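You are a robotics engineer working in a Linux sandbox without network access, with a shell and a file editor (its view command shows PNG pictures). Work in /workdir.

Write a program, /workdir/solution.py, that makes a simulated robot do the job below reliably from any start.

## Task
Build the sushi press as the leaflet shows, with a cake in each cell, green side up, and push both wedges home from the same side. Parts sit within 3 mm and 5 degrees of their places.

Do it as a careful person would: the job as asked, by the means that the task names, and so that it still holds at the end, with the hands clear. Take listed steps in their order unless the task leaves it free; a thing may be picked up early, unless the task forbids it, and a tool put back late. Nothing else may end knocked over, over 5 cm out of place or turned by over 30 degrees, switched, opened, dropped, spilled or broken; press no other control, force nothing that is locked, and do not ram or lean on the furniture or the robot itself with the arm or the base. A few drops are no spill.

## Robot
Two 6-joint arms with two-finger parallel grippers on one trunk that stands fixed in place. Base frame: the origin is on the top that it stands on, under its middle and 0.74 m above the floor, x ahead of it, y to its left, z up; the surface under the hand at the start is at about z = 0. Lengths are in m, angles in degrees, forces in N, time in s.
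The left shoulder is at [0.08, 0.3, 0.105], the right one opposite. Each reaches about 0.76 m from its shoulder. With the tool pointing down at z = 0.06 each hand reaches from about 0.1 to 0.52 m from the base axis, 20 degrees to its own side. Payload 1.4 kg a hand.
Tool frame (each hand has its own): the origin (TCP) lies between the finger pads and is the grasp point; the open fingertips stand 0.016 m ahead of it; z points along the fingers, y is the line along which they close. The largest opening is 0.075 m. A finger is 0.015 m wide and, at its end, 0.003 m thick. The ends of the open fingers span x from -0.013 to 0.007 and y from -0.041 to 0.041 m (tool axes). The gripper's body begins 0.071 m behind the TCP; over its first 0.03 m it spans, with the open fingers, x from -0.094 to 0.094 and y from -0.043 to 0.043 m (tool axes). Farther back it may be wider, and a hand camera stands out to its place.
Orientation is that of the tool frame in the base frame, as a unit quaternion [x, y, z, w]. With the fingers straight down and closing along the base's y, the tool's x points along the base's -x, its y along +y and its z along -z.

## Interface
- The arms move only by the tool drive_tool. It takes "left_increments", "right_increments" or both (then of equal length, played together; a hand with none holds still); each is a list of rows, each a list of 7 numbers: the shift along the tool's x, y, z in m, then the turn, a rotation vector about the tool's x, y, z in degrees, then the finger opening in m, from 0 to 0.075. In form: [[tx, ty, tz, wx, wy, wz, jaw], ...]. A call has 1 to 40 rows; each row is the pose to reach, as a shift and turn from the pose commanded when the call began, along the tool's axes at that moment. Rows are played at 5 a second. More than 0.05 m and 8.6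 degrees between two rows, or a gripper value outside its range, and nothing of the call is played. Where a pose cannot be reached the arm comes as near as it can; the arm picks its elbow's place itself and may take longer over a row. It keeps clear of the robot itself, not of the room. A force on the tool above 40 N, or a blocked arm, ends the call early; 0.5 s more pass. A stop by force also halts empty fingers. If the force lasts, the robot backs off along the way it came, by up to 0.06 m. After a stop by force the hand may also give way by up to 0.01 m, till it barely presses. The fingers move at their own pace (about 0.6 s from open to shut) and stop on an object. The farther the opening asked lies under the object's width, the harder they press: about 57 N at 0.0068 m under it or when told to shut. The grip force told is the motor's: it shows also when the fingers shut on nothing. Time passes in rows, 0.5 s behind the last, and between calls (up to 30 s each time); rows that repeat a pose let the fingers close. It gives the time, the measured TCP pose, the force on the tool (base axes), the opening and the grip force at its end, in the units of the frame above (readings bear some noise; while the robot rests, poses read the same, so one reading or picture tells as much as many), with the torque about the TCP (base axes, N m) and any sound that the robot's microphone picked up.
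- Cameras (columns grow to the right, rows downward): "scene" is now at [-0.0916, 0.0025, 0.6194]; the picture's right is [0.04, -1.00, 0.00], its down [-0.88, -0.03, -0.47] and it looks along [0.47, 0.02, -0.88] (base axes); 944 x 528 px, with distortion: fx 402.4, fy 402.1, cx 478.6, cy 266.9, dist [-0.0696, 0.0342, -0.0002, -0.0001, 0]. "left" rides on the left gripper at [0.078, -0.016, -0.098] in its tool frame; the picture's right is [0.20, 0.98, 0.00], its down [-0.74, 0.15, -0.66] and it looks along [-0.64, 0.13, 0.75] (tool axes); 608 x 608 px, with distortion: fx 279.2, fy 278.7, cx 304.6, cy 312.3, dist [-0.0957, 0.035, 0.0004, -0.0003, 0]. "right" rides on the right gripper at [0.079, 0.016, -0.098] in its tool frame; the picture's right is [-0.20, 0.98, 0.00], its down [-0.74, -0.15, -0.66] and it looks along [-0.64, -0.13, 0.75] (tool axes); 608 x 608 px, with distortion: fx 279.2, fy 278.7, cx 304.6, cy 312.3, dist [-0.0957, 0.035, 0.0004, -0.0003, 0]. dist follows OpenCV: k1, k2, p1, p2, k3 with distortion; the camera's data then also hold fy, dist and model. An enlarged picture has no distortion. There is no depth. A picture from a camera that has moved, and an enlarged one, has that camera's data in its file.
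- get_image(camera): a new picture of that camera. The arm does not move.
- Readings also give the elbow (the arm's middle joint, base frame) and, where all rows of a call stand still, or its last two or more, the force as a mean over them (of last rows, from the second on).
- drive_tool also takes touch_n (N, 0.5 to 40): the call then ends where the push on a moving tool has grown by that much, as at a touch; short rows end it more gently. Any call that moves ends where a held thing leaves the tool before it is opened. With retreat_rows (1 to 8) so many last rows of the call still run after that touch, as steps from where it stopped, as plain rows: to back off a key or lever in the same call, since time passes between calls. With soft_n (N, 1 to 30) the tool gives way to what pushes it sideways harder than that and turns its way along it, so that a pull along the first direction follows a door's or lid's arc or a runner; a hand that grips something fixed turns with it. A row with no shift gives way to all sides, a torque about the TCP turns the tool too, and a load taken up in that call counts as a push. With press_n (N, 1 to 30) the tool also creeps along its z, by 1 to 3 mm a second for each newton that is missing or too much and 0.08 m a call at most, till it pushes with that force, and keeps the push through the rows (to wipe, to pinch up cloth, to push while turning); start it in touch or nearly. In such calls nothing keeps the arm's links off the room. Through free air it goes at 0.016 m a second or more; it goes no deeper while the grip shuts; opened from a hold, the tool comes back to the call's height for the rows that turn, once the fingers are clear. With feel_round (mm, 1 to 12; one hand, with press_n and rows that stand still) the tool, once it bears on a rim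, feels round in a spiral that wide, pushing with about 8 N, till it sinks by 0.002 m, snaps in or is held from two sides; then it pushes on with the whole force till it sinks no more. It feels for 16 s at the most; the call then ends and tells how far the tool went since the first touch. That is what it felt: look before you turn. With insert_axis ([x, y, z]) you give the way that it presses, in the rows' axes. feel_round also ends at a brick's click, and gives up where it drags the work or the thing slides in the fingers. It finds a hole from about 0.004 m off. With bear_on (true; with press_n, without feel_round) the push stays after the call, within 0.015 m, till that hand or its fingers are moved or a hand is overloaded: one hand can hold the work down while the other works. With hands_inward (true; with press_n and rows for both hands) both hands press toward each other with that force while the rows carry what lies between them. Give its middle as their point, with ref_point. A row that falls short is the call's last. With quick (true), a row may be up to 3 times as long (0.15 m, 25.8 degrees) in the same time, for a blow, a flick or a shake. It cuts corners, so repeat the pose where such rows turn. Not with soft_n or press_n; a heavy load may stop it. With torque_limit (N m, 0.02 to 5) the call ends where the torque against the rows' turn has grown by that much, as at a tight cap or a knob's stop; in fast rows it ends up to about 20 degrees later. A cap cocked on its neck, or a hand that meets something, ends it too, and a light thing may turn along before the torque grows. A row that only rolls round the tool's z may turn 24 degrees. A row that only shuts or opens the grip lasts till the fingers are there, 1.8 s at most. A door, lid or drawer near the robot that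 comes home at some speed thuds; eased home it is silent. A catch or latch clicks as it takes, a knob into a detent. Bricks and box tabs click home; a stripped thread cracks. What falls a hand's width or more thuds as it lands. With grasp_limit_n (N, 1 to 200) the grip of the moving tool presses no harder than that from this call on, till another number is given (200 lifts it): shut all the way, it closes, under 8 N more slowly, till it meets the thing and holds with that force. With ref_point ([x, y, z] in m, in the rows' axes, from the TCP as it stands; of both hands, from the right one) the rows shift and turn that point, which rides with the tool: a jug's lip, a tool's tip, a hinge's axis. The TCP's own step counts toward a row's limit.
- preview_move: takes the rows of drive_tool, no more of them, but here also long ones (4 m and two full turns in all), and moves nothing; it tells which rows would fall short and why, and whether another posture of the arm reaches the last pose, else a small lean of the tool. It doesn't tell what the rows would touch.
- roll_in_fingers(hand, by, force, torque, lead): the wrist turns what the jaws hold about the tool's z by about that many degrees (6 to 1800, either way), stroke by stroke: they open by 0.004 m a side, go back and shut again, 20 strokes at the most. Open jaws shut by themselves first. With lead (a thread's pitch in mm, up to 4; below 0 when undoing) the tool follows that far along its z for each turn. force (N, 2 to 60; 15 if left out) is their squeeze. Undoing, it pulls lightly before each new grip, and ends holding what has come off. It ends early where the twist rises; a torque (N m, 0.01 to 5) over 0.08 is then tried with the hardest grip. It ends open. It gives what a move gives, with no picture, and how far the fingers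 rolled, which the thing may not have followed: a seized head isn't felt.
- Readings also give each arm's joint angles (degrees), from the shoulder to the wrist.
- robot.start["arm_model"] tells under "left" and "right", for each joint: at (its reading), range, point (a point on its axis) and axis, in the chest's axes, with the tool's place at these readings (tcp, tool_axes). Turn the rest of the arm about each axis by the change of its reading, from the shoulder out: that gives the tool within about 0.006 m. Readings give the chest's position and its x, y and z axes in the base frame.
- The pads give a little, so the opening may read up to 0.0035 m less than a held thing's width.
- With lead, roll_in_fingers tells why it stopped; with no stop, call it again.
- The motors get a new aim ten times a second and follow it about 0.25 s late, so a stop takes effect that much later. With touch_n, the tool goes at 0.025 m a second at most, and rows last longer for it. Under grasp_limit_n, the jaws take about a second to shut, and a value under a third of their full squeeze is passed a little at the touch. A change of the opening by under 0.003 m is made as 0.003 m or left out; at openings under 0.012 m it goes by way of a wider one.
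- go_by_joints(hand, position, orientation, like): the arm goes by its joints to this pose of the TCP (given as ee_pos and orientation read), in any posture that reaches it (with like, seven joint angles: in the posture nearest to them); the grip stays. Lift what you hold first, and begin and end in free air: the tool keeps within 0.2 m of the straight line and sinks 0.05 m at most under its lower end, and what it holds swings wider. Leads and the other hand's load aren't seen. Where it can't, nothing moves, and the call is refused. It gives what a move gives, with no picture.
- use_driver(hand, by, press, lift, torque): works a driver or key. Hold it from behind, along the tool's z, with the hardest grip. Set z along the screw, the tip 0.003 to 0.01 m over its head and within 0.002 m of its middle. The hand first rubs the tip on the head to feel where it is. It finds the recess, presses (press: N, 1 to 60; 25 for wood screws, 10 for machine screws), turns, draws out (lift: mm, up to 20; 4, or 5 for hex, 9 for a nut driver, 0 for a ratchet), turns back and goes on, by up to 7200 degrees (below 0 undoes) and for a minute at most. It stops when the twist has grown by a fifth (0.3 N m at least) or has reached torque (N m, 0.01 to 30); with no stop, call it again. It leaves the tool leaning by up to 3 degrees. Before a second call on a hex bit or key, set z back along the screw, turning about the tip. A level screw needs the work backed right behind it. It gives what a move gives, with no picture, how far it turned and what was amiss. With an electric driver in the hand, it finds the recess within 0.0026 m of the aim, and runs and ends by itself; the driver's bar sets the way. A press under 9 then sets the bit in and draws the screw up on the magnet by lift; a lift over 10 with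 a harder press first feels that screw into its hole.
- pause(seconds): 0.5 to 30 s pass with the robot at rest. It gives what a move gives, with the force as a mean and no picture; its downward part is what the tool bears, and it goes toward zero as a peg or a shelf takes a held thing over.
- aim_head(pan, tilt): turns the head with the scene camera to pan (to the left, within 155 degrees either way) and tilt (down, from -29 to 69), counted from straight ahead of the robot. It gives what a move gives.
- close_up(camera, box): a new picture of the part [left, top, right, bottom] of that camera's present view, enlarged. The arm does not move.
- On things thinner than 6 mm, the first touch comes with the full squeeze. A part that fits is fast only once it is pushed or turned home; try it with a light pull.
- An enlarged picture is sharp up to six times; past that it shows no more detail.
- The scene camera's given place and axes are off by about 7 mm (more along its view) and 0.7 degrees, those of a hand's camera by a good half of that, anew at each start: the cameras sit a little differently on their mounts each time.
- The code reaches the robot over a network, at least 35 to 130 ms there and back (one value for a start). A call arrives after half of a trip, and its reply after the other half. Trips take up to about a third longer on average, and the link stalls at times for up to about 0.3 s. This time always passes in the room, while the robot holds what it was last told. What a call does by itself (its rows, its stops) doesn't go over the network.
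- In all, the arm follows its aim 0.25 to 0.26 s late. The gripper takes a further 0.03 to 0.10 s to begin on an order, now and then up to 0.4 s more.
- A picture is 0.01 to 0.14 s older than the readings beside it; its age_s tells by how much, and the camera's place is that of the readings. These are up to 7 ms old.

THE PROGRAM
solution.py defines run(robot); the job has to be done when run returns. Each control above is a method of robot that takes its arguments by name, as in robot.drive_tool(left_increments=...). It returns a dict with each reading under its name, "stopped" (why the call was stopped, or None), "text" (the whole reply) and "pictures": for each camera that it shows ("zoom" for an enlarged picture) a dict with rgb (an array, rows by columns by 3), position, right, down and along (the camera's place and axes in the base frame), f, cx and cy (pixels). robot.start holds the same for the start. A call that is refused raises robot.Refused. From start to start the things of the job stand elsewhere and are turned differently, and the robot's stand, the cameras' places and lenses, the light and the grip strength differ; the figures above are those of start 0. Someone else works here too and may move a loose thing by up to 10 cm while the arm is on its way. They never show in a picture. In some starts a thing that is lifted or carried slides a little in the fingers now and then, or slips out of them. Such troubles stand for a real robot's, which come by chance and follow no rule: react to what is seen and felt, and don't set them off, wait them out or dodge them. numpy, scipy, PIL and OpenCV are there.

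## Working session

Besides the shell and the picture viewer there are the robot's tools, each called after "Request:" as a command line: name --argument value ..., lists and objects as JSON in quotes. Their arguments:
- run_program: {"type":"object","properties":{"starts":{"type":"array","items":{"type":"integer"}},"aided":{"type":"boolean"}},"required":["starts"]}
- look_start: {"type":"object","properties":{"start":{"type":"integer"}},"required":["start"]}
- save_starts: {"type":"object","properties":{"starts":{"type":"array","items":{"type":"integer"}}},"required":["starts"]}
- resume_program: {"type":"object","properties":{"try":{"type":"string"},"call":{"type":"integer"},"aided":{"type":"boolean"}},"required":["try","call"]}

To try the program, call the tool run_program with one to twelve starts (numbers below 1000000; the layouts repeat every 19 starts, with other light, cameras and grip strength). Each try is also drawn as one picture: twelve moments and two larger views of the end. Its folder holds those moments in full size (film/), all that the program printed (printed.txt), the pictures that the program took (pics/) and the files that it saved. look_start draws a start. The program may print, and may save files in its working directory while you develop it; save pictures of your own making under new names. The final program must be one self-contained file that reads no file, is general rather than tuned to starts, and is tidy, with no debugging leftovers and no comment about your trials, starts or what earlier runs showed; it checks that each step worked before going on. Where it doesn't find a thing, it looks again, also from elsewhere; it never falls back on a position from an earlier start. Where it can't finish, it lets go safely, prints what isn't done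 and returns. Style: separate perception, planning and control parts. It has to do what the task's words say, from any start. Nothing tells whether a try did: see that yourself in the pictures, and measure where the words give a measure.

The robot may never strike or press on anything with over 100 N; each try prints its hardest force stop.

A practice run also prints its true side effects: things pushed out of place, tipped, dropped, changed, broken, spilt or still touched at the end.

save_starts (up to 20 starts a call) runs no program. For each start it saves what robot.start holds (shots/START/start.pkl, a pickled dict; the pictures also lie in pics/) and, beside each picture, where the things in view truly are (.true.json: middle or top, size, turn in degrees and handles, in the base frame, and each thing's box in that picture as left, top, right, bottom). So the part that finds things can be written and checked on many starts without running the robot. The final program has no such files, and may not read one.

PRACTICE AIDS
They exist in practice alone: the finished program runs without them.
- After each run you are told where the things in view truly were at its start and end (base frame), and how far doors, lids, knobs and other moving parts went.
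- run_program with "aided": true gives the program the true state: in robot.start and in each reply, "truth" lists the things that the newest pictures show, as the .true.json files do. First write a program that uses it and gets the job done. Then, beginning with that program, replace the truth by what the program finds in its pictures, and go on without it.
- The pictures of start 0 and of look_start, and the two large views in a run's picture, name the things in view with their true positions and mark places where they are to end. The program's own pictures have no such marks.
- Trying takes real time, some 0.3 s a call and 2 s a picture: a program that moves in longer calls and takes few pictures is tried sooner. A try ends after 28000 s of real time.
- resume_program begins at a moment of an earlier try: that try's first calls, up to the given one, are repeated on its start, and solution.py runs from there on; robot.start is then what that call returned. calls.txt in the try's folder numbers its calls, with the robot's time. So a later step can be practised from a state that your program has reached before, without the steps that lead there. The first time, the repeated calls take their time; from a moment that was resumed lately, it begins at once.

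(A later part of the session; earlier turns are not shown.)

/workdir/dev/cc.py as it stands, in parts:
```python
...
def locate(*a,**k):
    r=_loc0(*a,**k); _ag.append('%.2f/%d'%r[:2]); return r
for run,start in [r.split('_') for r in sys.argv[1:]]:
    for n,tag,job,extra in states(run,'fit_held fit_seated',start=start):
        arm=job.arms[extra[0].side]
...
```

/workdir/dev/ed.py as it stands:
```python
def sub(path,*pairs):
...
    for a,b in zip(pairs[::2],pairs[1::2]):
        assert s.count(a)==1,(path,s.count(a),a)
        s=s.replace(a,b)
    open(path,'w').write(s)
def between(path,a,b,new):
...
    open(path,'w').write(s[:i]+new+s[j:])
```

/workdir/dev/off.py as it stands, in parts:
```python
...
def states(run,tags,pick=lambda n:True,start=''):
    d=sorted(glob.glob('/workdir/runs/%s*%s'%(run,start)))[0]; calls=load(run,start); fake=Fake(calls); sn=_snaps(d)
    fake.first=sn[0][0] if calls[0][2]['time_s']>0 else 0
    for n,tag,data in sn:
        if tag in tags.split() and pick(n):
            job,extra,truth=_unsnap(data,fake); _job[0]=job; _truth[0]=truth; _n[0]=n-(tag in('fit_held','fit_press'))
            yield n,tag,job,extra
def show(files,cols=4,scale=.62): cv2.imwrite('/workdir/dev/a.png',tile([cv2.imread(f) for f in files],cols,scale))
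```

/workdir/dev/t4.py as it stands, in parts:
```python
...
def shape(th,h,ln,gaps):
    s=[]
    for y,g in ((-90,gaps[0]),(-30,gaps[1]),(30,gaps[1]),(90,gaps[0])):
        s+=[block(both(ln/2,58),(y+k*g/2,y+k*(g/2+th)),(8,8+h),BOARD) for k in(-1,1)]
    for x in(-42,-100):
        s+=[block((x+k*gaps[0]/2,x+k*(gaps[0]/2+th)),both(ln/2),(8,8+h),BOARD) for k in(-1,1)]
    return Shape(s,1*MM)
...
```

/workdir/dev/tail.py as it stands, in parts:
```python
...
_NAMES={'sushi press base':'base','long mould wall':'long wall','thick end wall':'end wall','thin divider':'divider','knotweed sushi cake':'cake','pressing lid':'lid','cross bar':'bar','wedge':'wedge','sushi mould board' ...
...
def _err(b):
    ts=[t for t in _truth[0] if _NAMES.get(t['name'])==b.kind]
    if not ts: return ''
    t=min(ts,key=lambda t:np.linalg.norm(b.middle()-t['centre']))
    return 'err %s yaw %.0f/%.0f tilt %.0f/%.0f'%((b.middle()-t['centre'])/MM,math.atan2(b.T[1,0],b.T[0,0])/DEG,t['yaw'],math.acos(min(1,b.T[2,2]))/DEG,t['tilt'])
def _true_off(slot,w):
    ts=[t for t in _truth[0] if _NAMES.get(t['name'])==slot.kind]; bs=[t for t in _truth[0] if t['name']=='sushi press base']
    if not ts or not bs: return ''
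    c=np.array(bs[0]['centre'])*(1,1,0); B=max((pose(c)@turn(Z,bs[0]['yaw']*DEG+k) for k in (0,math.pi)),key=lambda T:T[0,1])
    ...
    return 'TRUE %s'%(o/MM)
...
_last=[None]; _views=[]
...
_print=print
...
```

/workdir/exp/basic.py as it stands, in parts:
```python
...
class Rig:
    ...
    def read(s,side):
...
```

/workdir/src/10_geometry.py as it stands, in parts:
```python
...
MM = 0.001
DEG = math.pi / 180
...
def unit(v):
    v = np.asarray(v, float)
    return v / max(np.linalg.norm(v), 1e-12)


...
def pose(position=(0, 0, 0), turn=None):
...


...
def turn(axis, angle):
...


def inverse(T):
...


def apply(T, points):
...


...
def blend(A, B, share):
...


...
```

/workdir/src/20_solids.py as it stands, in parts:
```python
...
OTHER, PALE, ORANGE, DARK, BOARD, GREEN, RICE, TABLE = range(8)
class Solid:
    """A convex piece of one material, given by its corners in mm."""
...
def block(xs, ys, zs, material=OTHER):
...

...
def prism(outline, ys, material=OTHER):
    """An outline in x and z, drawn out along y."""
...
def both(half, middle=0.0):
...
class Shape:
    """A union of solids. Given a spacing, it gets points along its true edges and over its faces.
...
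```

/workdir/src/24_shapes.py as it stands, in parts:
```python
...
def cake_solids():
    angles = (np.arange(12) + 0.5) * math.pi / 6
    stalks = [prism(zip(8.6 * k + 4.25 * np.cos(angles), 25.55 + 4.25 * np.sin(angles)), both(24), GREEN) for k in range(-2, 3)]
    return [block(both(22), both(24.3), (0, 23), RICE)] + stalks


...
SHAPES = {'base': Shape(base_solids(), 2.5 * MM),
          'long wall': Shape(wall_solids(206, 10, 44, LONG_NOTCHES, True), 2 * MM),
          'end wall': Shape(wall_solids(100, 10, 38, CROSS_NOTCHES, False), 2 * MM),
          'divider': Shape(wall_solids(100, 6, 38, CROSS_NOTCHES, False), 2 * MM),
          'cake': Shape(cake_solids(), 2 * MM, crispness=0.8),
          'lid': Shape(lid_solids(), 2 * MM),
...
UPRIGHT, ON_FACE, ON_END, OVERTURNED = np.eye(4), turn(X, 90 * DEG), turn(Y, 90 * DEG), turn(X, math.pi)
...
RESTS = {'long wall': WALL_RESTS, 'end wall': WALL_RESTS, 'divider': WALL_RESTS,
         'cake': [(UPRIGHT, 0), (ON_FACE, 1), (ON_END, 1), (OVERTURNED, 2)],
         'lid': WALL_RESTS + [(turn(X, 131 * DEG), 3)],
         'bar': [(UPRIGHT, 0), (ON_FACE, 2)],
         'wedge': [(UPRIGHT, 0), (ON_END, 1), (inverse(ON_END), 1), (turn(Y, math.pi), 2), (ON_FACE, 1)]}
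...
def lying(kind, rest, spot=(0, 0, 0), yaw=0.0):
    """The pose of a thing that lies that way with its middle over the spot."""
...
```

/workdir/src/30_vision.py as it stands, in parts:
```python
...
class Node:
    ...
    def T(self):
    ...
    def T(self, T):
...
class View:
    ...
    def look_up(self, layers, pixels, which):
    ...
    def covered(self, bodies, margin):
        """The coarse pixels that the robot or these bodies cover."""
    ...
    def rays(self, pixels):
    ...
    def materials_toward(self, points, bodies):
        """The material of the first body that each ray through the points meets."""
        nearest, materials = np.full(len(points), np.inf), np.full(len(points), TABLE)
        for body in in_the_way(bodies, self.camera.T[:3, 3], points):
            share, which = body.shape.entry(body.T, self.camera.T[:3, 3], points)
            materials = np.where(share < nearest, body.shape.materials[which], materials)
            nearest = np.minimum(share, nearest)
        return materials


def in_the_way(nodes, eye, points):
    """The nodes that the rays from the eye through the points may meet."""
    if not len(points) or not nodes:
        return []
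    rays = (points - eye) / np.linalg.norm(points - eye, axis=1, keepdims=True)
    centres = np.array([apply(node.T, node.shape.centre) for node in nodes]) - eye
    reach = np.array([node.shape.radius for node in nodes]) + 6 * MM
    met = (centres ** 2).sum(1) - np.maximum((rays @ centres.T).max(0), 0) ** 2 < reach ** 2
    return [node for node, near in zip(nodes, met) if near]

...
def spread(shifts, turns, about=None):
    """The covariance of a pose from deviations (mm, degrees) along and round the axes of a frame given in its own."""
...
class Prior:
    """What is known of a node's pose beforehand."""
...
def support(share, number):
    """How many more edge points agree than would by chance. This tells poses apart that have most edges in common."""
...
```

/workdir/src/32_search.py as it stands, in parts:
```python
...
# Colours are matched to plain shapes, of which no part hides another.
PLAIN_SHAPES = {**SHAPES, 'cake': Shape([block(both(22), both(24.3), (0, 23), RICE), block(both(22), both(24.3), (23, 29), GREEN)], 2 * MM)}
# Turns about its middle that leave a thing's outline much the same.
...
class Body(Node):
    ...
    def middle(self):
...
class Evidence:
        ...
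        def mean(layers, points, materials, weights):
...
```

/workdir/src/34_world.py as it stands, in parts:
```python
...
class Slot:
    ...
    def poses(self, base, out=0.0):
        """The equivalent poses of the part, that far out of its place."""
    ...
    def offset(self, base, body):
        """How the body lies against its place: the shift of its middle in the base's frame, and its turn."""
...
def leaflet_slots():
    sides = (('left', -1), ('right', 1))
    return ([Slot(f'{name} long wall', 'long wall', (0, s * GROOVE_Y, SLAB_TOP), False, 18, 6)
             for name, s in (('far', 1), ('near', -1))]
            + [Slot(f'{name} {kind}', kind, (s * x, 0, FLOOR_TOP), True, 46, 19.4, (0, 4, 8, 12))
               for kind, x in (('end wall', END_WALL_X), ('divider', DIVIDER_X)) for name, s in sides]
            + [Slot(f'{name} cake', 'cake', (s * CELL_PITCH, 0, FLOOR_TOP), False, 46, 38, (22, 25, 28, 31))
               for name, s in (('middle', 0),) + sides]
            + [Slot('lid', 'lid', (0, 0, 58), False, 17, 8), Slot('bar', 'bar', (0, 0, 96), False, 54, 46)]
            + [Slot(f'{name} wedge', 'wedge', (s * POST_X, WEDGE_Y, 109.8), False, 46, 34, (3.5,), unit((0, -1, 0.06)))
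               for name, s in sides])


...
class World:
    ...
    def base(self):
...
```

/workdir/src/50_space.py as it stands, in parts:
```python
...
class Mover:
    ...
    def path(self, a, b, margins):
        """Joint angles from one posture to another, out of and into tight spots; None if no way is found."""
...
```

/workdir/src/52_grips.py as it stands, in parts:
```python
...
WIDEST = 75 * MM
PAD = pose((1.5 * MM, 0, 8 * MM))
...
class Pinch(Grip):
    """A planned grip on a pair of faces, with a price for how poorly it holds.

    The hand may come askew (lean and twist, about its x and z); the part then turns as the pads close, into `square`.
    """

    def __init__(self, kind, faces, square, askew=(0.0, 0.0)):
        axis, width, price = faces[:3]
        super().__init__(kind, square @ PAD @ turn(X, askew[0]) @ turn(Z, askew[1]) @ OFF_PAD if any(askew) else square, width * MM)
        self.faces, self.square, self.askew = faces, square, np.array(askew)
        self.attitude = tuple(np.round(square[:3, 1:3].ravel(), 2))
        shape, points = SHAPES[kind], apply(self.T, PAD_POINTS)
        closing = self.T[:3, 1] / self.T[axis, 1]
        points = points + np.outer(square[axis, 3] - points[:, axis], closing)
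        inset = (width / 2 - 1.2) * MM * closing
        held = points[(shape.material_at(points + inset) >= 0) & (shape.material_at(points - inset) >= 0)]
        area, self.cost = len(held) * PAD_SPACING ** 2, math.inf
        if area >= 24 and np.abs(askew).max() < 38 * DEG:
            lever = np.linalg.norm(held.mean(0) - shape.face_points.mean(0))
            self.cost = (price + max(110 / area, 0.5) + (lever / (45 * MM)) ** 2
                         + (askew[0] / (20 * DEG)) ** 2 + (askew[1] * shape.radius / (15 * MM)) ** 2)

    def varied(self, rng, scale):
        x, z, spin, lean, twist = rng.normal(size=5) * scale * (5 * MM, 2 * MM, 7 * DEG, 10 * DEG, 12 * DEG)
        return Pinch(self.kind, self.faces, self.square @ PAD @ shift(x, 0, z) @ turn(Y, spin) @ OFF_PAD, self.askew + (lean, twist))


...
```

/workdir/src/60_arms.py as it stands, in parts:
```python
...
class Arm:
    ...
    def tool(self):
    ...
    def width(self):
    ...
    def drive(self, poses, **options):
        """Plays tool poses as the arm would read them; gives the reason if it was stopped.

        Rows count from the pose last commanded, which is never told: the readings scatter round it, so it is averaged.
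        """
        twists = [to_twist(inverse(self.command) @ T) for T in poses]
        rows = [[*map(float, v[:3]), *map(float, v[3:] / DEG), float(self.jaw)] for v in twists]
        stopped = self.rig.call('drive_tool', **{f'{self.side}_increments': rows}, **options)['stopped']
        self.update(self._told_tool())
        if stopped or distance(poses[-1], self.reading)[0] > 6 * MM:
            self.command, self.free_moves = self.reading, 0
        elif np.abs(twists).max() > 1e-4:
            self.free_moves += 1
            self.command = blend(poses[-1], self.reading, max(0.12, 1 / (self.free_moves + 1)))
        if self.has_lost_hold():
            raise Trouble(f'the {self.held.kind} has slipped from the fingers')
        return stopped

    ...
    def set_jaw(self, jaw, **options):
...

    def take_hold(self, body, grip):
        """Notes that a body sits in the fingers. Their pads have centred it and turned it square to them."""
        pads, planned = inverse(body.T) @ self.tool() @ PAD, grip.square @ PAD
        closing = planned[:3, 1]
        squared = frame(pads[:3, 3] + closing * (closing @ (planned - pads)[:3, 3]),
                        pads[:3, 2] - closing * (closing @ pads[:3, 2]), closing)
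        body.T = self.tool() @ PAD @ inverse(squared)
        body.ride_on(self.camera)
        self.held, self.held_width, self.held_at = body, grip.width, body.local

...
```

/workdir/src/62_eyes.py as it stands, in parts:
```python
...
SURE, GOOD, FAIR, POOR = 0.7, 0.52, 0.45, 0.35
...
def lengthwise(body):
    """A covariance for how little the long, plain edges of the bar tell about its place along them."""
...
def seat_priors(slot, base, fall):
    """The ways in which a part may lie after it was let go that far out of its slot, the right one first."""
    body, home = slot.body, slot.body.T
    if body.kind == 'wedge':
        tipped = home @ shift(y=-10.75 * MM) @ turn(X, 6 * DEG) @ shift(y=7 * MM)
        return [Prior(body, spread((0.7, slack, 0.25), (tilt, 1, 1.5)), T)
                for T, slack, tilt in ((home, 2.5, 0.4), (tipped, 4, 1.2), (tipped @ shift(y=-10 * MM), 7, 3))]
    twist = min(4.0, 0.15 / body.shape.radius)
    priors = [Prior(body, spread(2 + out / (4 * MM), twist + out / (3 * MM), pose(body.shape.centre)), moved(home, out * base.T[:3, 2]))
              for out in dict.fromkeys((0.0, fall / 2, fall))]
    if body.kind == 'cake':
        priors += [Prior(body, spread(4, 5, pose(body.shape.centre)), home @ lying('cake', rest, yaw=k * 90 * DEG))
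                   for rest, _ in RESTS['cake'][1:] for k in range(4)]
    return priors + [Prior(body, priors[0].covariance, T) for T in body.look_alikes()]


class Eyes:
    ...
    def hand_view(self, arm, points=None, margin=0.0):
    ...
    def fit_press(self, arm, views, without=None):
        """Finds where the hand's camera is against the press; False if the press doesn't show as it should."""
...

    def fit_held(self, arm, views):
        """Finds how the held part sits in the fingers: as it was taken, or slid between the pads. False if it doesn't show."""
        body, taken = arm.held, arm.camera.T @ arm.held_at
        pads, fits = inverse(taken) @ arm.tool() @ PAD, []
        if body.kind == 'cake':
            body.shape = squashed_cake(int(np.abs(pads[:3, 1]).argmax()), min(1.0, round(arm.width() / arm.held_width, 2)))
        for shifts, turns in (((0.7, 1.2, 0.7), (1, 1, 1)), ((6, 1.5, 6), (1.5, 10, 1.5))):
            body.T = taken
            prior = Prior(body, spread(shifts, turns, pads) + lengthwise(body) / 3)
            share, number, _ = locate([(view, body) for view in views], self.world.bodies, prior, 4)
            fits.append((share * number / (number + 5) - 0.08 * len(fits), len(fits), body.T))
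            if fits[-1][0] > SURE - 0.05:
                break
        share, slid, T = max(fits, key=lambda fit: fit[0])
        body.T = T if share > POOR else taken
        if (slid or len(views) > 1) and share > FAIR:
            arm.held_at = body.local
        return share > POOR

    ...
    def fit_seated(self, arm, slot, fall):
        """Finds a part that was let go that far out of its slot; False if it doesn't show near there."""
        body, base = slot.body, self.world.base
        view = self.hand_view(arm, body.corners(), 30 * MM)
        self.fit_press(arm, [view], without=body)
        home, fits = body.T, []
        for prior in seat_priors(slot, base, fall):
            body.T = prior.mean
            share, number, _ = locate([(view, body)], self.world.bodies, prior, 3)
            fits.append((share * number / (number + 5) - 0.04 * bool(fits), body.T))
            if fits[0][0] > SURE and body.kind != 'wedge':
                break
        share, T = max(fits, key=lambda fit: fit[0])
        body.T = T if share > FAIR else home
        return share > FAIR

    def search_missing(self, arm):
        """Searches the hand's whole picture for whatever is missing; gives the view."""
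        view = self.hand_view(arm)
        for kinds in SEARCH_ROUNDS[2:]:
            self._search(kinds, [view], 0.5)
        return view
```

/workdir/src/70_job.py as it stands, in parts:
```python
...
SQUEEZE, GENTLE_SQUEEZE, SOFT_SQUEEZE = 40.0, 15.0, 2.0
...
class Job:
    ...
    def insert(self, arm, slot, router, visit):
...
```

```bash
cd /workdir && cat > dev/ce.py <<'E'
exec(open('/workdir/dev/off.py').read())
_log=open('/dev/null','w')
for run,start in [r.split('_') for r in sys.argv[2:]]:
    line_=''
    for n,tag,job,extra in states(run,'fit_held fit_press fit_seated',start=start):
        arm=job.arms[extra[0].side]; body=arm.held
        if tag=='fit_seated' and line_: _print(run,start,n,line_); line_=''
        if not body or body.kind!=sys.argv[1] or tag!='fit_held': continue
        w=job.world; slot=next(s for s in w.slots if not s.body)
        o=slot.offset(w.base,body)[0]/MM
        if np.abs(o[:2]).max()>12: continue
        G=inverse(w.base.T)@arm.tool()
        if not line_: line_='cam %s '%('+x -x +y -y'.split()[np.argmax(np.outer(G[:2,0],(1,-1)).ravel())])
        line_+=' | est %s %s'%(o,_true_off(slot,w)[5:] if 0 else '')
        ts=[t for t in _truth[0] if _NAMES.get(t['name'])==slot.kind]; bs=[t for t in _truth[0] if t['name']=='sushi press base']
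        if bs:
            B=max((pose(np.array(bs[0]['centre'])*(1,1,0))@turn(Z,bs[0]['yaw']*DEG+k) for k in (0,math.pi)),key=lambda T:T[0,1])
            t=min(ts,key=lambda t:np.linalg.norm(body.middle()-t['centre']))
            line_+='true %s'%((apply(inverse(B),t['centre'])-apply(slot.local,SHAPES[slot.kind].centre))/MM)
E
python3 dev/ce.py cake 021_start1 026_start2 027_start4 027_start5 027_start6 2>&1 | tr -s ' ' | cut -c1-250
```

```text
021 start1 298 cam -y | est [ 1.2 -0.1 46.4] true [ 3. 0. 46.2] | est [ 0.3 -0.5 32.3] true [ 2. 0. 32.2]
021 start1 328 cam +x | est [-1. -0.4 43.9] true [-2. -2. 43.2] | est [-0.7 0. 45. ] true [-0. 0. 45.2] | est [ 0.1 0.3 31.6] true [-1. -1. 31.2]
021 start1 353 cam +x | est [ 0.8 1.4 44.6] true [ 1. 1. 45.2] | est [ 2. 0.8 21.5] true [ 3. 1. 21.2]
026 start2 355 cam +x | est [-0.8 -1.7 45.1] true [ 0. 0. 45.2] | est [ 0.4 -2.3 27. ] true [ 0. -2. 26.2]
026 start2 382 cam +x | est [-0.1 -1.1 45.7] true [ 0. 0. 46.2] | est [-0.6 -1. 25.4] true [-1. -1. 25.2]
026 start2 554 cam +x | est [ 0.7 -1.1 46.8] true [ 0. -2. 42.2] | est [ 0.1 -1.9 45.6] true [-1. -1. 44.2] | est [ 0.1 -0.7 22.5] true [-2. -1. 22.2]
027 start4 250 cam +x | est [-2. 0.5 46.1] true [-1.1 2. 46.2] | est [ 0. -0.1 28.5] true [-1. -0. 27.2]
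027 start4 301 cam +x | est [ 0.4 0.6 45. ] true [-0.1 2. 43.2] | est [-0.6 1.4 47.2] true [-2.1 3. 46.2] | est [-1.4 1.1 46.3] true [-4.1 1.9 45.2] | est [-0.6 -1.3 21.4] true [-3. -1.1 20.2]
027 start4 375 cam +x | est [-1.3 0.3 45.2] true [-2. 0.9 45.2] | est [ 4.6 -0.3 27.1] true [-2. 0.9 19.2]
027 start5 266 cam -y | est [ 1.1 -0.2 46.4] true [ 1. -0. 46.2] | est [ 2.3 -0.8 46.8] true [ 2. 0.9 46.2] | est [ 0.4 -0.7 46.8] true [ 0. 0. 46.2] | est [-0.4 -0.7 28.8] true [-1. 0. 28.2]
027 start5 322 cam +x | est [ 1. -1.2 46.1] true [ 0.9 -1.1 44.2] | est [ 0.2 0.4 47.1] true [-1. -0. 47.2] | est [ 1.5 -0.4 24.1] true [-0. -0. 23.2]
027 start5 346 cam +x | est [ 0.2 -1.2 46. ] true [-2. -0.9 45.2] | est [ 0.7 -0.5 23.2] true [-1. -0.9 23.2]
027 start6 283 cam +x | est [ 1.3 -0.6 44.1] true [ 1. 2. 44.2] | est [ 0.3 -0.5 45.4] true [-1. 0. 45.2] | est [-0.2 -0.3 25.7] true [-2. 0. 25.2]
027 start6 321 cam -x | est [-1.3 -1. 47.1] true [-1. -1. 47.2] | est [-0.6 -0. 28.6] true [ 0. -1. 29.2]
027 start6 350 cam +x | est [ 0.1 0.1 46.2] true [-1. 1. 46.2] | est [ 0.4 -0.8 25.3] true [-1. -1. 24.2]
```

```bash
cd /workdir && cat > dev/ce2.py <<'E'
exec(open('/workdir/dev/off.py').read())
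_log=open('/dev/null','w'); _draw=lambda *a:None
_sq=squashed_cake; V=[None]
@functools.cache
def mk(axis,share,v):
    cake=SHAPES['cake']; scale=np.where(np.arange(3)==axis,share+v[0],1.0)*v[1:]
    return Shape([Solid((cake.centre+(s.corners-cake.centre)*scale)/MM,s.material) for s in cake.solids],2*MM,cake.crispness)
def squashed_cake(axis,share): return mk(axis,share,V[0])
VS=eval(sys.argv[1]); res={v:[] for v in VS}
for run,start in [r.split('_') for r in sys.argv[2:]]:
    for n,tag,job,extra in states(run,'fit_held',start=start):
        arm=job.arms[extra[0].side]; body=arm.held
        if body.kind!='cake': continue
        w=job.world; slot=next(s for s in w.slots if not s.body)
        if np.abs(slot.offset(w.base,body)[0][:2]).max()>.012 or slot.offset(w.base,body)[0][2]<.04: continue
        ts=[t for t in _truth[0] if _NAMES.get(t['name'])==slot.kind]; bs=[t for t in _truth[0] if t['name']=='sushi press base']
        B=max((pose(np.array(bs[0]['centre'])*(1,1,0))@turn(Z,bs[0]['yaw']*DEG+k) for k in (0,math.pi)),key=lambda T:T[0,1])
        t=min(ts,key=lambda t:np.linalg.norm(body.middle()-t['centre']))
        if t['tilt']>3: continue
        true=apply(inverse(B),t['centre'])-apply(slot.local,SHAPES[slot.kind].centre)
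        view=job.eyes.hand_view(arm); job.eyes.fit_press(arm,[view]); at=arm.held_at
        for v in VS:
            V[0]=v; arm.held_at=at; job.eyes.fit_held(arm,[view]); share=float(_last[0][:4])
            e=w.base.T[:3,:3]@(slot.offset(w.base,body)[0]-true)
            x=unit(arm.tool()[:3,0]*(1,1,0)); res[v].append(np.r_[e@x/MM,e@np.cross(Z,x)/MM,e[2]/MM,share*10])
np.set_printoptions(precision=2)
for v in VS: _print(v,len(res[v]),np.mean(res[v],0),np.std(res[v],0))
E
time python3 dev/ce2.py "[(0,1,1,1),(.01,1,1,1),(.02,1,1,1),(.03,1,1,1),(0,1.02,1,1),(.02,1.02,1,1),(.01,1.01,1,1.01)]" 021_start1 026_start2 027_start4 027_start5 027_start6 2>&1 | tr -s ' ' | cut -c1-250
```

```text
(0, 1, 1, 1) 22 [ 1.04 -0.16 0.55 7.24] [0.78 0.66 0.47 0.65]
(0.01, 1, 1, 1) 22 [ 0.65 -0.14 0.21 7.27] [0.77 0.67 0.48 0.67]
(0.02, 1, 1, 1) 22 [ 0.38 -0.1 -0.01 7.15] [0.84 0.68 0.5 0.65]
(0.03, 1, 1, 1) 22 [ 0.24 -0.04 -0.14 7.01] [1.09 0.85 0.68 0.61]
(0, 1.02, 1, 1) 22 [ 0.49 -0.11 0.07 7.17] [0.87 0.66 0.57 0.68]
(0.02, 1.02, 1, 1) 22 [-0.05 0. -0.42 7.08] [0.91 0.7 0.58 0.56]
(0.01, 1.01, 1, 1.01) 22 [ 0.32 -0.09 -0.17 7.2 ] [0.8 0.67 0.54 0.64]
real	1m42.785s
user	2m9.165s
sys	0m2.021s
```

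```bash
cd /workdir && cat > /tmp/e.py <<'E'
import sys; sys.path.insert(0,'/workdir/dev')
from ed import *
sub('src/24_shapes.py','''    stalks = [prism(zip(8.6 * k + 4.25 * np.cos(angles), 25.55 + 4.25 * np.sin(angles)), both(24), GREEN) for k in range(-2, 3)]
    return [block(both(22), both(24.3), (0, 23), RICE)] + stalks''','''    stalks = [prism(zip(8.72 * k + 4.3 * np.cos(angles), 25.55 + 4.25 * np.sin(angles)), both(24.3), GREEN) for k in range(-2, 3)]
    return [block(both(22.3), both(24.6), (0, 23), RICE)] + stalks''')
sub('src/32_search.py',"Shape([block(both(22), both(24.3), (0, 23), RICE), block(both(22), both(24.3), (23, 29), GREEN)], 2 * MM)}",
 "Shape([block(both(22.3), both(24.6), zs, material)\n                                         for zs, material in (((0, 23), RICE), ((23, 29), GREEN))], 2 * MM)}")
sub('src/52_grips.py','''            self.cost = (price + max(110 / area, 0.5) + (lever / (45 * MM)) ** 2
''','''            good_area, good_lever = (300, 13 * MM) if kind == 'cake' else (110, 45 * MM)
            self.cost = (price + max(good_area / area, 0.5) + (lever / good_lever) ** 2
''','''    The hand may come askew''','''    A cake, which bears only a light squeeze, asks for more of the pads and for a grip nearer its middle.
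    The hand may come askew''')
sub('src/34_world.py','(22, 25, 28, 31)','(25, 28, 31)')
sub('src/62_eyes.py','''        priors += [Prior(body, spread(4, 5, pose(body.shape.centre)), home @ lying('cake', rest, yaw=k * 90 * DEG))
                   for rest, _ in RESTS['cake'][1:] for k in range(4)]
''','''        tumbles = [turn(axis, angle * DEG) for axis in (X, Y) for angle in (30, -30, 60, -60, 90, -90)] + [OVERTURNED]
        priors += [Prior(body, spread(4, 8, pose(body.shape.centre)), home @ lying('cake', tumble)) for tumble in tumbles]
''')
E
python3 /tmp/e.py; cat > dev/cs.py <<'E'
exec(open('/workdir/dev/off.py').read())
_log=open('/dev/null','w'); _draw=lambda *a:None
for run,start in [r.split('_') for r in sys.argv[1:]]:
    for n,tag,job,extra in states(run,'fit_seated',start=start):
        arm=job.arms[extra[0].side]; slot=extra[1]; body=slot.body
        if body.kind!='cake': continue
        view=job.eyes.hand_view(arm); job.eyes.fit_press(arm,[view],without=body); out=[]; t0=time.time()
        for i,prior in enumerate(seat_priors(slot,job.world.base,extra[2])):
            body.T=prior.mean; share,number,_=locate([(view,body)],job.world.bodies,prior,3)
            out.append((support(share,number),'%d:%.2f/%d=%.0f t%.0f z%.0f'%(i,share,number,support(share,number),math.acos(body.T[2,2])/DEG,slot.offset(job.world.base,body)[0][2]/MM)))
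        _print(start,n,out[0][1],'|',' | '.join(o[1] for o in sorted(out[1:])[::-1][:3]),'%.0fs'%(time.time()-t0))
E
python3 dev/cs.py 021_start1 026_start2 027_start4 027_start5 027_start6 2>&1 | tr -s ' ' | cut -c1-250
```

```text
start1 298 0:0.65/275=97 t0 z-1 | 1:0.51/338=71 t9 z-0 | 4:0.56/260=68 t8 z-1 | 11:0.52/294=65 t63 z6 4s
start1 328 0:0.86/187=104 t1 z-0 | 3:0.82/203=105 t2 z-0 | 1:0.80/203=101 t1 z-0 | 4:0.61/209=64 t10 z4 3s
start1 353 0:0.77/198=93 t1 z-0 | 1:0.76/199=91 t1 z0 | 3:0.66/229=82 t7 z5 | 2:0.46/360=58 t29 z27 3s
start2 355 0:0.77/210=98 t1 z-0 | 7:0.55/355=89 t88 z9 | 4:0.61/241=74 t5 z2 | 2:0.63/216=71 t7 z6 3s
start2 382 0:0.74/205=90 t1 z0 | 7:0.55/359=91 t87 z12 | 1:0.72/161=67 t6 z11 | 2:0.55/238=59 t12 z14 3s
start2 554 0:0.89/115=68 t1 z1 | 8:0.62/336=107 t88 z16 | 3:0.82/143=75 t4 z5 | 1:0.84/118=64 t3 z6 2s
start4 250 0:0.96/198=130 t1 z-0 | 9:0.90/212=128 t2 z0 | 1:0.80/241=119 t4 z2 | 3:0.79/241=117 t4 z2 3s
start4 301 0:0.95/177=115 t1 z0 | 10:0.65/321=112 t45 z4 | 7:0.59/347=100 t87 z12 | 1:0.93/158=100 t4 z7 3s
start4 375 0:0.62/242=79 t7 z4 | 11:0.73/302=130 t61 z10 | 9:0.74/208=92 t21 z5 | 10:0.61/297=91 t28 z8 3s
start5 266 0:0.77/270=128 t4 z1 | 1:0.72/292=123 t4 z1 | 3:0.61/320=100 t12 z3 | 4:0.63/250=83 t12 z-0 3s
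start5 322 0:0.94/161=103 t1 z-0 | 8:0.64/296=101 t86 z6 | 1:0.79/167=82 t5 z7 | 3:0.61/202=63 t7 z6 3s
start5 346 0:0.88/215=126 t1 z-1 | 1:0.83/229=122 t1 z-0 | 2:0.78/161=77 t8 z12 | 10:0.77/161=76 t7 z11 3s
start6 283 0:0.78/206=99 t1 z0 | 3:0.78/206=99 t2 z1 | 1:0.77/206=98 t1 z1 | 10:0.56/279=73 t12 z1 3s
start6 321 0:0.84/89=48 t1 z0 | 9:0.70/123=49 t23 z9 | 1:0.84/88=48 t4 z6 | 2:0.47/258=43 t9 z28 3s
start6 350 0:0.81/163=83 t2 z1 | 7:0.58/300=84 t89 z9 | 1:0.81/161=82 t4 z6 | 4:0.81/161=82 t3 z3 3s
```

```bash
cd /workdir && cat > /tmp/e.py <<'E'
import sys; sys.path.insert(0,'/workdir/dev')
from ed import *
sub('src/62_eyes.py',"if fits[0][0] > SURE and body.kind != 'wedge':","if fits[0][0] > SURE and body.kind not in ('wedge', 'cake'):")
between('src/62_eyes.py','''        pads, fits = inverse(taken)''','''        body.T = T if share > POOR else taken''','''        pads, fits = inverse(taken) @ arm.tool() @ PAD, []
        guesses = [(0, (0.7, 1.2, 0.7), (1, 1, 1)), (0, (6, 1.5, 6), (1.5, 10, 1.5))]
        if body.kind == 'cake':
            body.shape = squashed_cake(int(np.abs(pads[:3, 1]).argmax()), min(1.0, round(arm.width() / arm.held_width, 2)))
            guesses += [(tip, (4, 1.5, 4), (1.5, 10, 1.5)) for tip in (25, -25, 50, -50)]
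        for tip, shifts, turns in guesses:
            body.T = taken @ pads @ turn(Y, tip * DEG) @ inverse(pads)
            prior = Prior(body, spread(shifts, turns, pads) + lengthwise(body) / 3)
            share, number, _ = locate([(view, body) for view in views], self.world.bodies, prior, 4)
            fits.append((share * number / (number + 5) - 0.08 * bool(fits), bool(fits), body.T))
            if fits[-1][0] > SURE - 0.05 and body.kind != 'cake':
                break
        share, slid, T = max(fits, key=lambda fit: fit[0])
''')
E
cat dev/ed.py; python3 /tmp/e.py; grep -n -A22 "def fit_held" src/62_eyes.py | tail -8; sed -i 's/_ag\[:4\]/_ag[:6]/; s/fit_held fit_seated/fit_held/' dev/cc.py; python3 dev/cc.py 026_start2 027_start4 027_start6 2>&1 | sed 's/\[.*\]//' | cut -c1-150
```

```text
def sub(path,*pairs):
    path=path if path[0]=='/' else '/workdir/'+path; s=open(path).read()
    for a,b in zip(pairs[::2],pairs[1::2]):
        assert s.count(a)==1,(path,s.count(a),a)
        s=s.replace(a,b)
    open(path,'w').write(s)
def between(path,a,b,new):
    path=path if path[0]=='/' else '/workdir/'+path; s=open(path).read(); i=s.index(a); j=s.index(b,i) if b else len(s)
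    open(path,'w').write(s[:i]+new+s[j:])
209-        share, slid, T = max(fits, key=lambda fit: fit[0])
210-        body.T = T if share > POOR else taken
211-        if (slid or len(views) > 1) and share > FAIR:
212-            arm.held_at = body.local
213-        return share > POOR
214-
215-    def learn_from_grip(self, arm, grip):
216-        """The part's faces lie against the pads, which shows where the camera is on the hand."""
026 start2 345 held  0.69/219 0.70/217 0.68/221 0.56/230 0.53/286 0.49/283 140 tilt 1/0
026 start2 350 held  0.74/218 0.74/220 0.73/221 0.74/218 0.80/275 0.58/296 -91 tilt 1/0
026 start2 353 held  0.77/219 0.77/219 0.75/224 0.74/220 0.56/284 0.61/286 -90 tilt 1/0
026 start2 371 held  0.70/183 0.75/186 0.73/178 0.55/215 0.62/271 0.45/163 102 tilt 1/0
026 start2 377 held  0.67/215 0.67/202 0.66/214 0.66/200 0.76/319 0.44/205 89 tilt 49/0
026 start2 380 held  0.67/209 0.67/205 0.69/222 0.69/227 0.63/293 0.47/226 -90 tilt 0/0
026 start2 540 held  0.54/252 0.72/211 0.71/230 0.53/267 0.71/263 0.49/148 5 tilt 52/14
026 start2 547 held  0.82/209 0.81/193 0.68/248 0.65/205 0.62/260 0.66/251 /90 tilt 4/6
026 start2 549 held  0.61/158 0.84/188 0.83/187 0.52/196 0.63/255 0.61/169 /90 tilt 2/3
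026 start2 552 held  0.66/99 0.81/99 0.76/145 0.72/106 0.79/156 0.59/165 /90 tilt 1/2
027 start4 239 held  0.72/226 0.76/248 0.50/261 0.72/219 0.39/282 0.55/309 -73 tilt 1/0
027 start4 244 held  0.67/232 0.67/229 0.66/223 0.67/220 0.33/93 0.51/313 -92 tilt 0/1
027 start4 248 held  0.78/221 0.73/200 0.56/240 0.55/259 0.43/135 0.53/253 -92 tilt 1/0
027 start4 262 held  0.84/248 0.86/240 0.72/269 0.76/218 0.48/188 0.49/236 125 tilt 0/0
027 start4 287 held  0.83/244 0.87/241 0.36/297 0.85/240 0.71/300 0.56/279 125 tilt 0/0
027 start4 292 held  0.73/240 0.75/221 0.49/270 0.74/217 0.48/139 0.41/228 -92 tilt 1/0
027 start4 294 held  0.73/240 0.77/217 0.46/275 0.77/219 0.46/135 0.38/292 -92 tilt 1/0
027 start4 296 held  0.73/241 0.78/216 0.44/270 0.77/216 0.45/197 0.40/238 -92 tilt 0/0
027 start4 299 held  0.81/205 0.83/204 0.43/198 0.82/181 0.50/150 0.49/213 -92 tilt 1/1
027 start4 314 held  0.12/217 0.43/210 0.33/179 0.37/213 0.44/237 0.38/221 109 tilt 0/0
027 start4 361 held  0.61/240 0.61/240 0.45/226 0.49/256 0.29/280 0.51/330 109 tilt 1/0
027 start4 368 held  0.71/197 0.73/226 0.70/197 0.65/255 0.58/264 0.58/305 /88 tilt 0/1
027 start4 373 held  0.69/145 0.70/152 0.65/235 0.75/166 0.50/67 0.88/221 8 tilt 52/47
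027 start6 271 held  0.82/236 0.81/229 0.34/293 0.56/261 0.51/102 0.42/192 177 tilt 0/0
027 start6 276 held  0.74/234 0.75/207 0.77/294 0.65/210 0.60/87 0.47/228 -90 tilt 0/1
027 start6 278 held  0.71/247 0.70/274 0.68/323 0.69/285 0.66/327 0.48/292 -90 tilt 0/1
027 start6 281 held  0.74/206 0.76/204 0.67/283 0.75/183 0.47/153 0.42/221 -90 tilt 1/2
027 start6 311 held  0.42/204 0.44/182 0.33/182 0.32/245 0.42/153 0.22/302 119 tilt 1/0
027 start6 316 held  0.53/143 0.54/142 0.50/234 0.48/184 0.53/113 0.42/230 -90 tilt 0/0
027 start6 319 held  0.63/68 0.66/68 0.87/116 0.55/108 0.60/44 0.40/107 90 tilt 32/0
027 start6 339 held  0.42/249 0.45/281 0.45/254 0.44/218 0.45/189 0.34/303 102 tilt 1/0
027 start6 345 held  0.64/211 0.66/181 0.62/283 0.64/179 0.59/142 0.54/199 /90 tilt 2/2
027 start6 348 held  0.71/143 0.74/148 0.75/216 0.60/195 0.69/82 0.43/208 /90 tilt 0/1
```

```bash
cd /workdir && cat > /tmp/e.py <<'E'
import sys; sys.path.insert(0,'/workdir/dev')
from ed import *
sub('src/30_vision.py','''        return materials


def in_the_way''','''        return materials

    def green_match(self, bodies):
        """How much of the green that the picture or the bodies show is common to both."""
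        rows, columns = np.nonzero(~self.covered([], 0.0)[::3, ::3])
        pixels = 6.0 * np.c_[columns, rows]
        expected = self.materials_toward(self.camera.T[:3, 3] + self.rays(pixels), bodies) == GREEN
        seen = self.look_up(self.chances, pixels, GREEN) > 0.4
        return (expected & seen).sum() / ((expected | seen).sum() + 1)


def in_the_way''')
E
python3 /tmp/e.py; cat > dev/cc.py <<'E'
exec(open('/workdir/dev/off.py').read())
_log=open('/dev/null','w'); _draw=lambda *a:None
_ag=[]
_loc0=locate
def locate(pairs,bodies,prior,*a,**k):
    r=_loc0(pairs,bodies,prior,*a,**k)
    if isinstance(prior.node,Body): _ag.append((r[0],pairs[0][0].green_match(bodies),math.acos(min(1,prior.node.T[2,2]))/DEG))
    return r
for run,start in [r.split('_') for r in sys.argv[2:]]:
    for n,tag,job,extra in states(run,sys.argv[1],start=start):
        arm=job.arms[extra[0].side]
        body=arm.held if tag=='fit_held' else extra[1].body
        if body.kind!='cake': continue
        del _ag[:]
        if tag=='fit_held': v=job.eyes.hand_view(arm); job.eyes.fit_held(arm,[v])
        else: job.eyes.fit_seated(arm,*extra[1:])
        true=int(_err(body).split('/')[-1]); good=[a for a in _ag if abs(a[2]-true)<8]; bad=[a for a in _ag if abs(a[2]-true)>15]
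        f=lambda l:'%.2f+%.2f t%2.0f'%max(l,key=lambda a:a[0]+a[1]) if l else '-'
        _print(start[5:],n,'first',f(_ag[:1]),'good',f(good),'bad',f(bad),true)
E
python3 dev/cc.py "fit_held fit_seated" 026_start2 027_start4 027_start6 2>&1 | cut -c1-150
```

```text
2 345 first 0.69+0.86 t 1 good 0.70+0.86 t 1 bad 0.56+0.74 t26 0
2 350 first 0.74+0.90 t 1 good 0.74+0.90 t 1 bad 0.58+0.69 t37 0
2 353 first 0.77+0.90 t 1 good 0.77+0.90 t 1 bad 0.61+0.77 t38 0
2 355 first 0.77+0.89 t 1 good 0.77+0.89 t 1 bad 0.47+0.76 t57 0
2 371 first 0.70+0.87 t 1 good 0.75+0.86 t 1 bad 0.55+0.66 t32 0
2 377 first 0.67+0.83 t 1 good 0.67+0.83 t 1 bad 0.76+0.51 t49 0
2 380 first 0.67+0.83 t 0 good 0.69+0.83 t 0 bad 0.47+0.70 t62 0
2 382 first 0.74+0.83 t 1 good 0.74+0.83 t 1 bad 0.48+0.75 t21 0
2 540 first 0.54+0.78 t 2 good 0.72+0.89 t12 bad 0.49+0.57 t59 14
2 547 first 0.82+0.87 t 4 good 0.82+0.87 t 4 bad 0.66+0.64 t50 6
2 549 first 0.61+0.84 t 2 good 0.84+0.89 t 2 bad 0.61+0.68 t45 3
2 552 first 0.66+0.89 t 6 good 0.81+0.76 t 1 bad 0.79+0.52 t33 2
2 554 first 0.89+0.90 t 1 good 0.89+0.90 t 1 bad 0.70+0.90 t25 0
4 239 first 0.72+0.92 t 1 good 0.76+0.92 t 2 bad 0.55+0.66 t49 0
4 244 first 0.67+0.90 t 0 good 0.67+0.90 t 1 bad 0.51+0.65 t51 1
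4 248 first 0.78+0.91 t 1 good 0.78+0.91 t 1 bad 0.53+0.71 t78 0
4 250 first 0.97+0.89 t 1 good 0.97+0.89 t 1 bad 0.56+0.86 t24 0
4 262 first 0.84+0.96 t 0 good 0.86+0.96 t 0 bad 0.49+0.58 t48 0
4 287 first 0.83+0.97 t 0 good 0.87+0.97 t 0 bad 0.56+0.59 t51 0
4 292 first 0.73+0.78 t 1 good 0.75+0.78 t 1 bad 0.41+0.60 t47 0
4 294 first 0.73+0.83 t 1 good 0.77+0.82 t 2 bad 0.38+0.66 t64 0
4 296 first 0.73+0.84 t 0 good 0.78+0.83 t 1 bad 0.45+0.61 t25 0
4 299 first 0.81+0.90 t 1 good 0.83+0.90 t 0 bad 0.49+0.67 t44 1
4 301 first 0.95+0.89 t 1 good 0.95+0.89 t 1 bad 0.68+0.88 t26 0
4 314 first 0.12+0.40 t 1 good 0.43+0.72 t 1 bad 0.33+0.45 t25 0
4 361 first 0.61+0.83 t 1 good 0.61+0.83 t 1 bad 0.49+0.63 t21 0
4 368 first 0.71+0.88 t 0 good 0.73+0.88 t 1 bad 0.58+0.74 t48 1
4 373 first 0.69+0.64 t 1 good 0.88+0.77 t52 bad 0.75+0.68 t11 47
4 375 first 0.62+0.72 t 7 good 0.73+0.82 t61 bad 0.74+0.80 t21 61
6 271 first 0.82+0.80 t 0 good 0.82+0.80 t 0 bad 0.56+0.58 t21 0
6 276 first 0.74+0.79 t 0 good 0.75+0.78 t 1 bad 0.77+0.37 t38 1
6 278 first 0.71+0.77 t 0 good 0.71+0.77 t 0 bad 0.68+0.37 t37 1
6 281 first 0.74+0.77 t 1 good 0.76+0.77 t 0 bad 0.67+0.36 t39 2
6 283 first 0.78+0.82 t 1 good 0.78+0.82 t 1 bad 0.88+0.27 t45 0
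6 311 first 0.42+0.61 t 1 good 0.44+0.59 t 2 bad 0.33+0.64 t19 0
6 316 first 0.53+0.67 t 0 good 0.54+0.67 t 0 bad 0.48+0.58 t20 0
6 319 first 0.63+0.55 t 1 good 0.66+0.54 t 2 bad 0.55+0.63 t17 0
6 321 first 0.84+0.81 t 1 good 0.84+0.81 t 4 bad 0.70+0.74 t23 0
6 339 first 0.42+0.72 t 1 good 0.42+0.72 t 1 bad 0.34+0.46 t50 0
6 345 first 0.64+0.86 t 2 good 0.66+0.84 t 4 bad 0.54+0.74 t42 2
6 348 first 0.71+0.82 t 0 good 0.74+0.82 t 2 bad 0.60+0.82 t20 1
6 350 first 0.84+0.90 t 2 good 0.95+0.90 t 3 bad 0.52+0.89 t64 0
```

```bash
cd /workdir && cat > /tmp/e.py <<'E'
import sys; sys.path.insert(0,'/workdir/dev')
from ed import *
between('src/62_eyes.py','''    def fit_held(self''','''    def learn_from_grip''','''    def _likeliest(self, views, priors, handicap, enough):
        """Fits a body from each prior, unless the first agrees well enough; gives the best one's agreement and number.

        Rice is full of edges, so a cake is judged by where its green shows as well.
        """
        body, fits = priors[0].node, []
        for prior in priors:
            body.T = prior.mean
            share, number, _ = locate([(view, body) for view in views], self.world.bodies, prior, 4)
            share = share * number / (number + 5) - handicap * bool(fits)
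            green = views[0].green_match(self.world.bodies) if body.kind == 'cake' else 0.0
            fits.append((share + green, share, len(fits), body.T))
            if fits[0][1] > enough and body.kind != 'cake':
                break
        _, share, which, body.T = max(fits, key=lambda fit: fit[0])
        return share, which

    def fit_held(self, arm, views):
        """Finds how the held part sits in the fingers: as it was taken, or slid between the pads. False if it doesn't show."""
        body, taken = arm.held, arm.camera.T @ arm.held_at
        pads = inverse(taken) @ arm.tool() @ PAD
        guesses = [(0, (0.7, 1.2, 0.7), (1, 1, 1)), (0, (6, 1.5, 6), (1.5, 10, 1.5))]
        if body.kind == 'cake':
            body.shape = squashed_cake(int(np.abs(pads[:3, 1]).argmax()), min(1.0, round(arm.width() / arm.held_width, 2)))
            guesses += [(tip, (4, 1.5, 4), (1.5, 10, 1.5)) for tip in (25, -25, 50, -50)]
        priors = [Prior(body, spread(shifts, turns, pads) + lengthwise(body) / 3, taken @ pads @ turn(Y, tip * DEG) @ inverse(pads))
                  for tip, shifts, turns in guesses]
        share, slid = self._likeliest(views, priors, 0.08, SURE - 0.05)
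        if share <= POOR:
            body.T = taken
        elif (slid or len(views) > 1) and share > FAIR:
            arm.held_at = body.local
        return share > POOR

''')
between('src/62_eyes.py','''        home, fits = body.T, []
''','''    def search_missing''','''        home = body.T
        share, _ = self._likeliest([view], seat_priors(slot, base, fall), 0.04, 1.0 if body.kind == 'wedge' else SURE)
        if share <= FAIR:
            body.T = home
        return share > FAIR

''')
sub('src/60_arms.py','''            self.command = blend(poses[-1], self.reading, max(0.12, 1 / (self.free_moves + 1)))
''','''            self.command = blend(poses[-1], self.reading, max(0.12, 1 / (self.free_moves + 1)))
        if stopped and self.held and 'left the tool' in stopped:
            return self.drive([self.command]) or stopped
''','''    def take_hold(self''','''    def shut_softly(self, width):
        """Grips a cake. The least squeeze that leaves no dent varies, so a feeble grip is taken anew."""
        for attempt in range(5):
            if attempt:
                self.set_jaw(min(width + 6 * MM, WIDEST))
            self.set_jaw(0.0, grasp_limit_n=SOFT_SQUEEZE)
            if self.width() < width - SQUASH[width > 47 * MM]:
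                return

    def take_hold(self''')
E
python3 /tmp/e.py; grep -n "SQUEEZE" src/*.py | cut -c1-150
```

```text
src/60_arms.py:149:            self.set_jaw(0.0, grasp_limit_n=SOFT_SQUEEZE)
src/70_job.py:6:SQUEEZE, GENTLE_SQUEEZE, SOFT_SQUEEZE = 40.0, 15.0, 2.0
src/70_job.py:147:        arm.set_jaw(0.0, grasp_limit_n=SOFT_SQUEEZE if body.kind == 'cake' else SQUEEZE)
src/70_job.py:326:                arm.set_jaw(jaw, grasp_limit_n=GENTLE_SQUEEZE)
src/70_job.py:337:        arm.set_jaw(0.0, grasp_limit_n=GENTLE_SQUEEZE)
```

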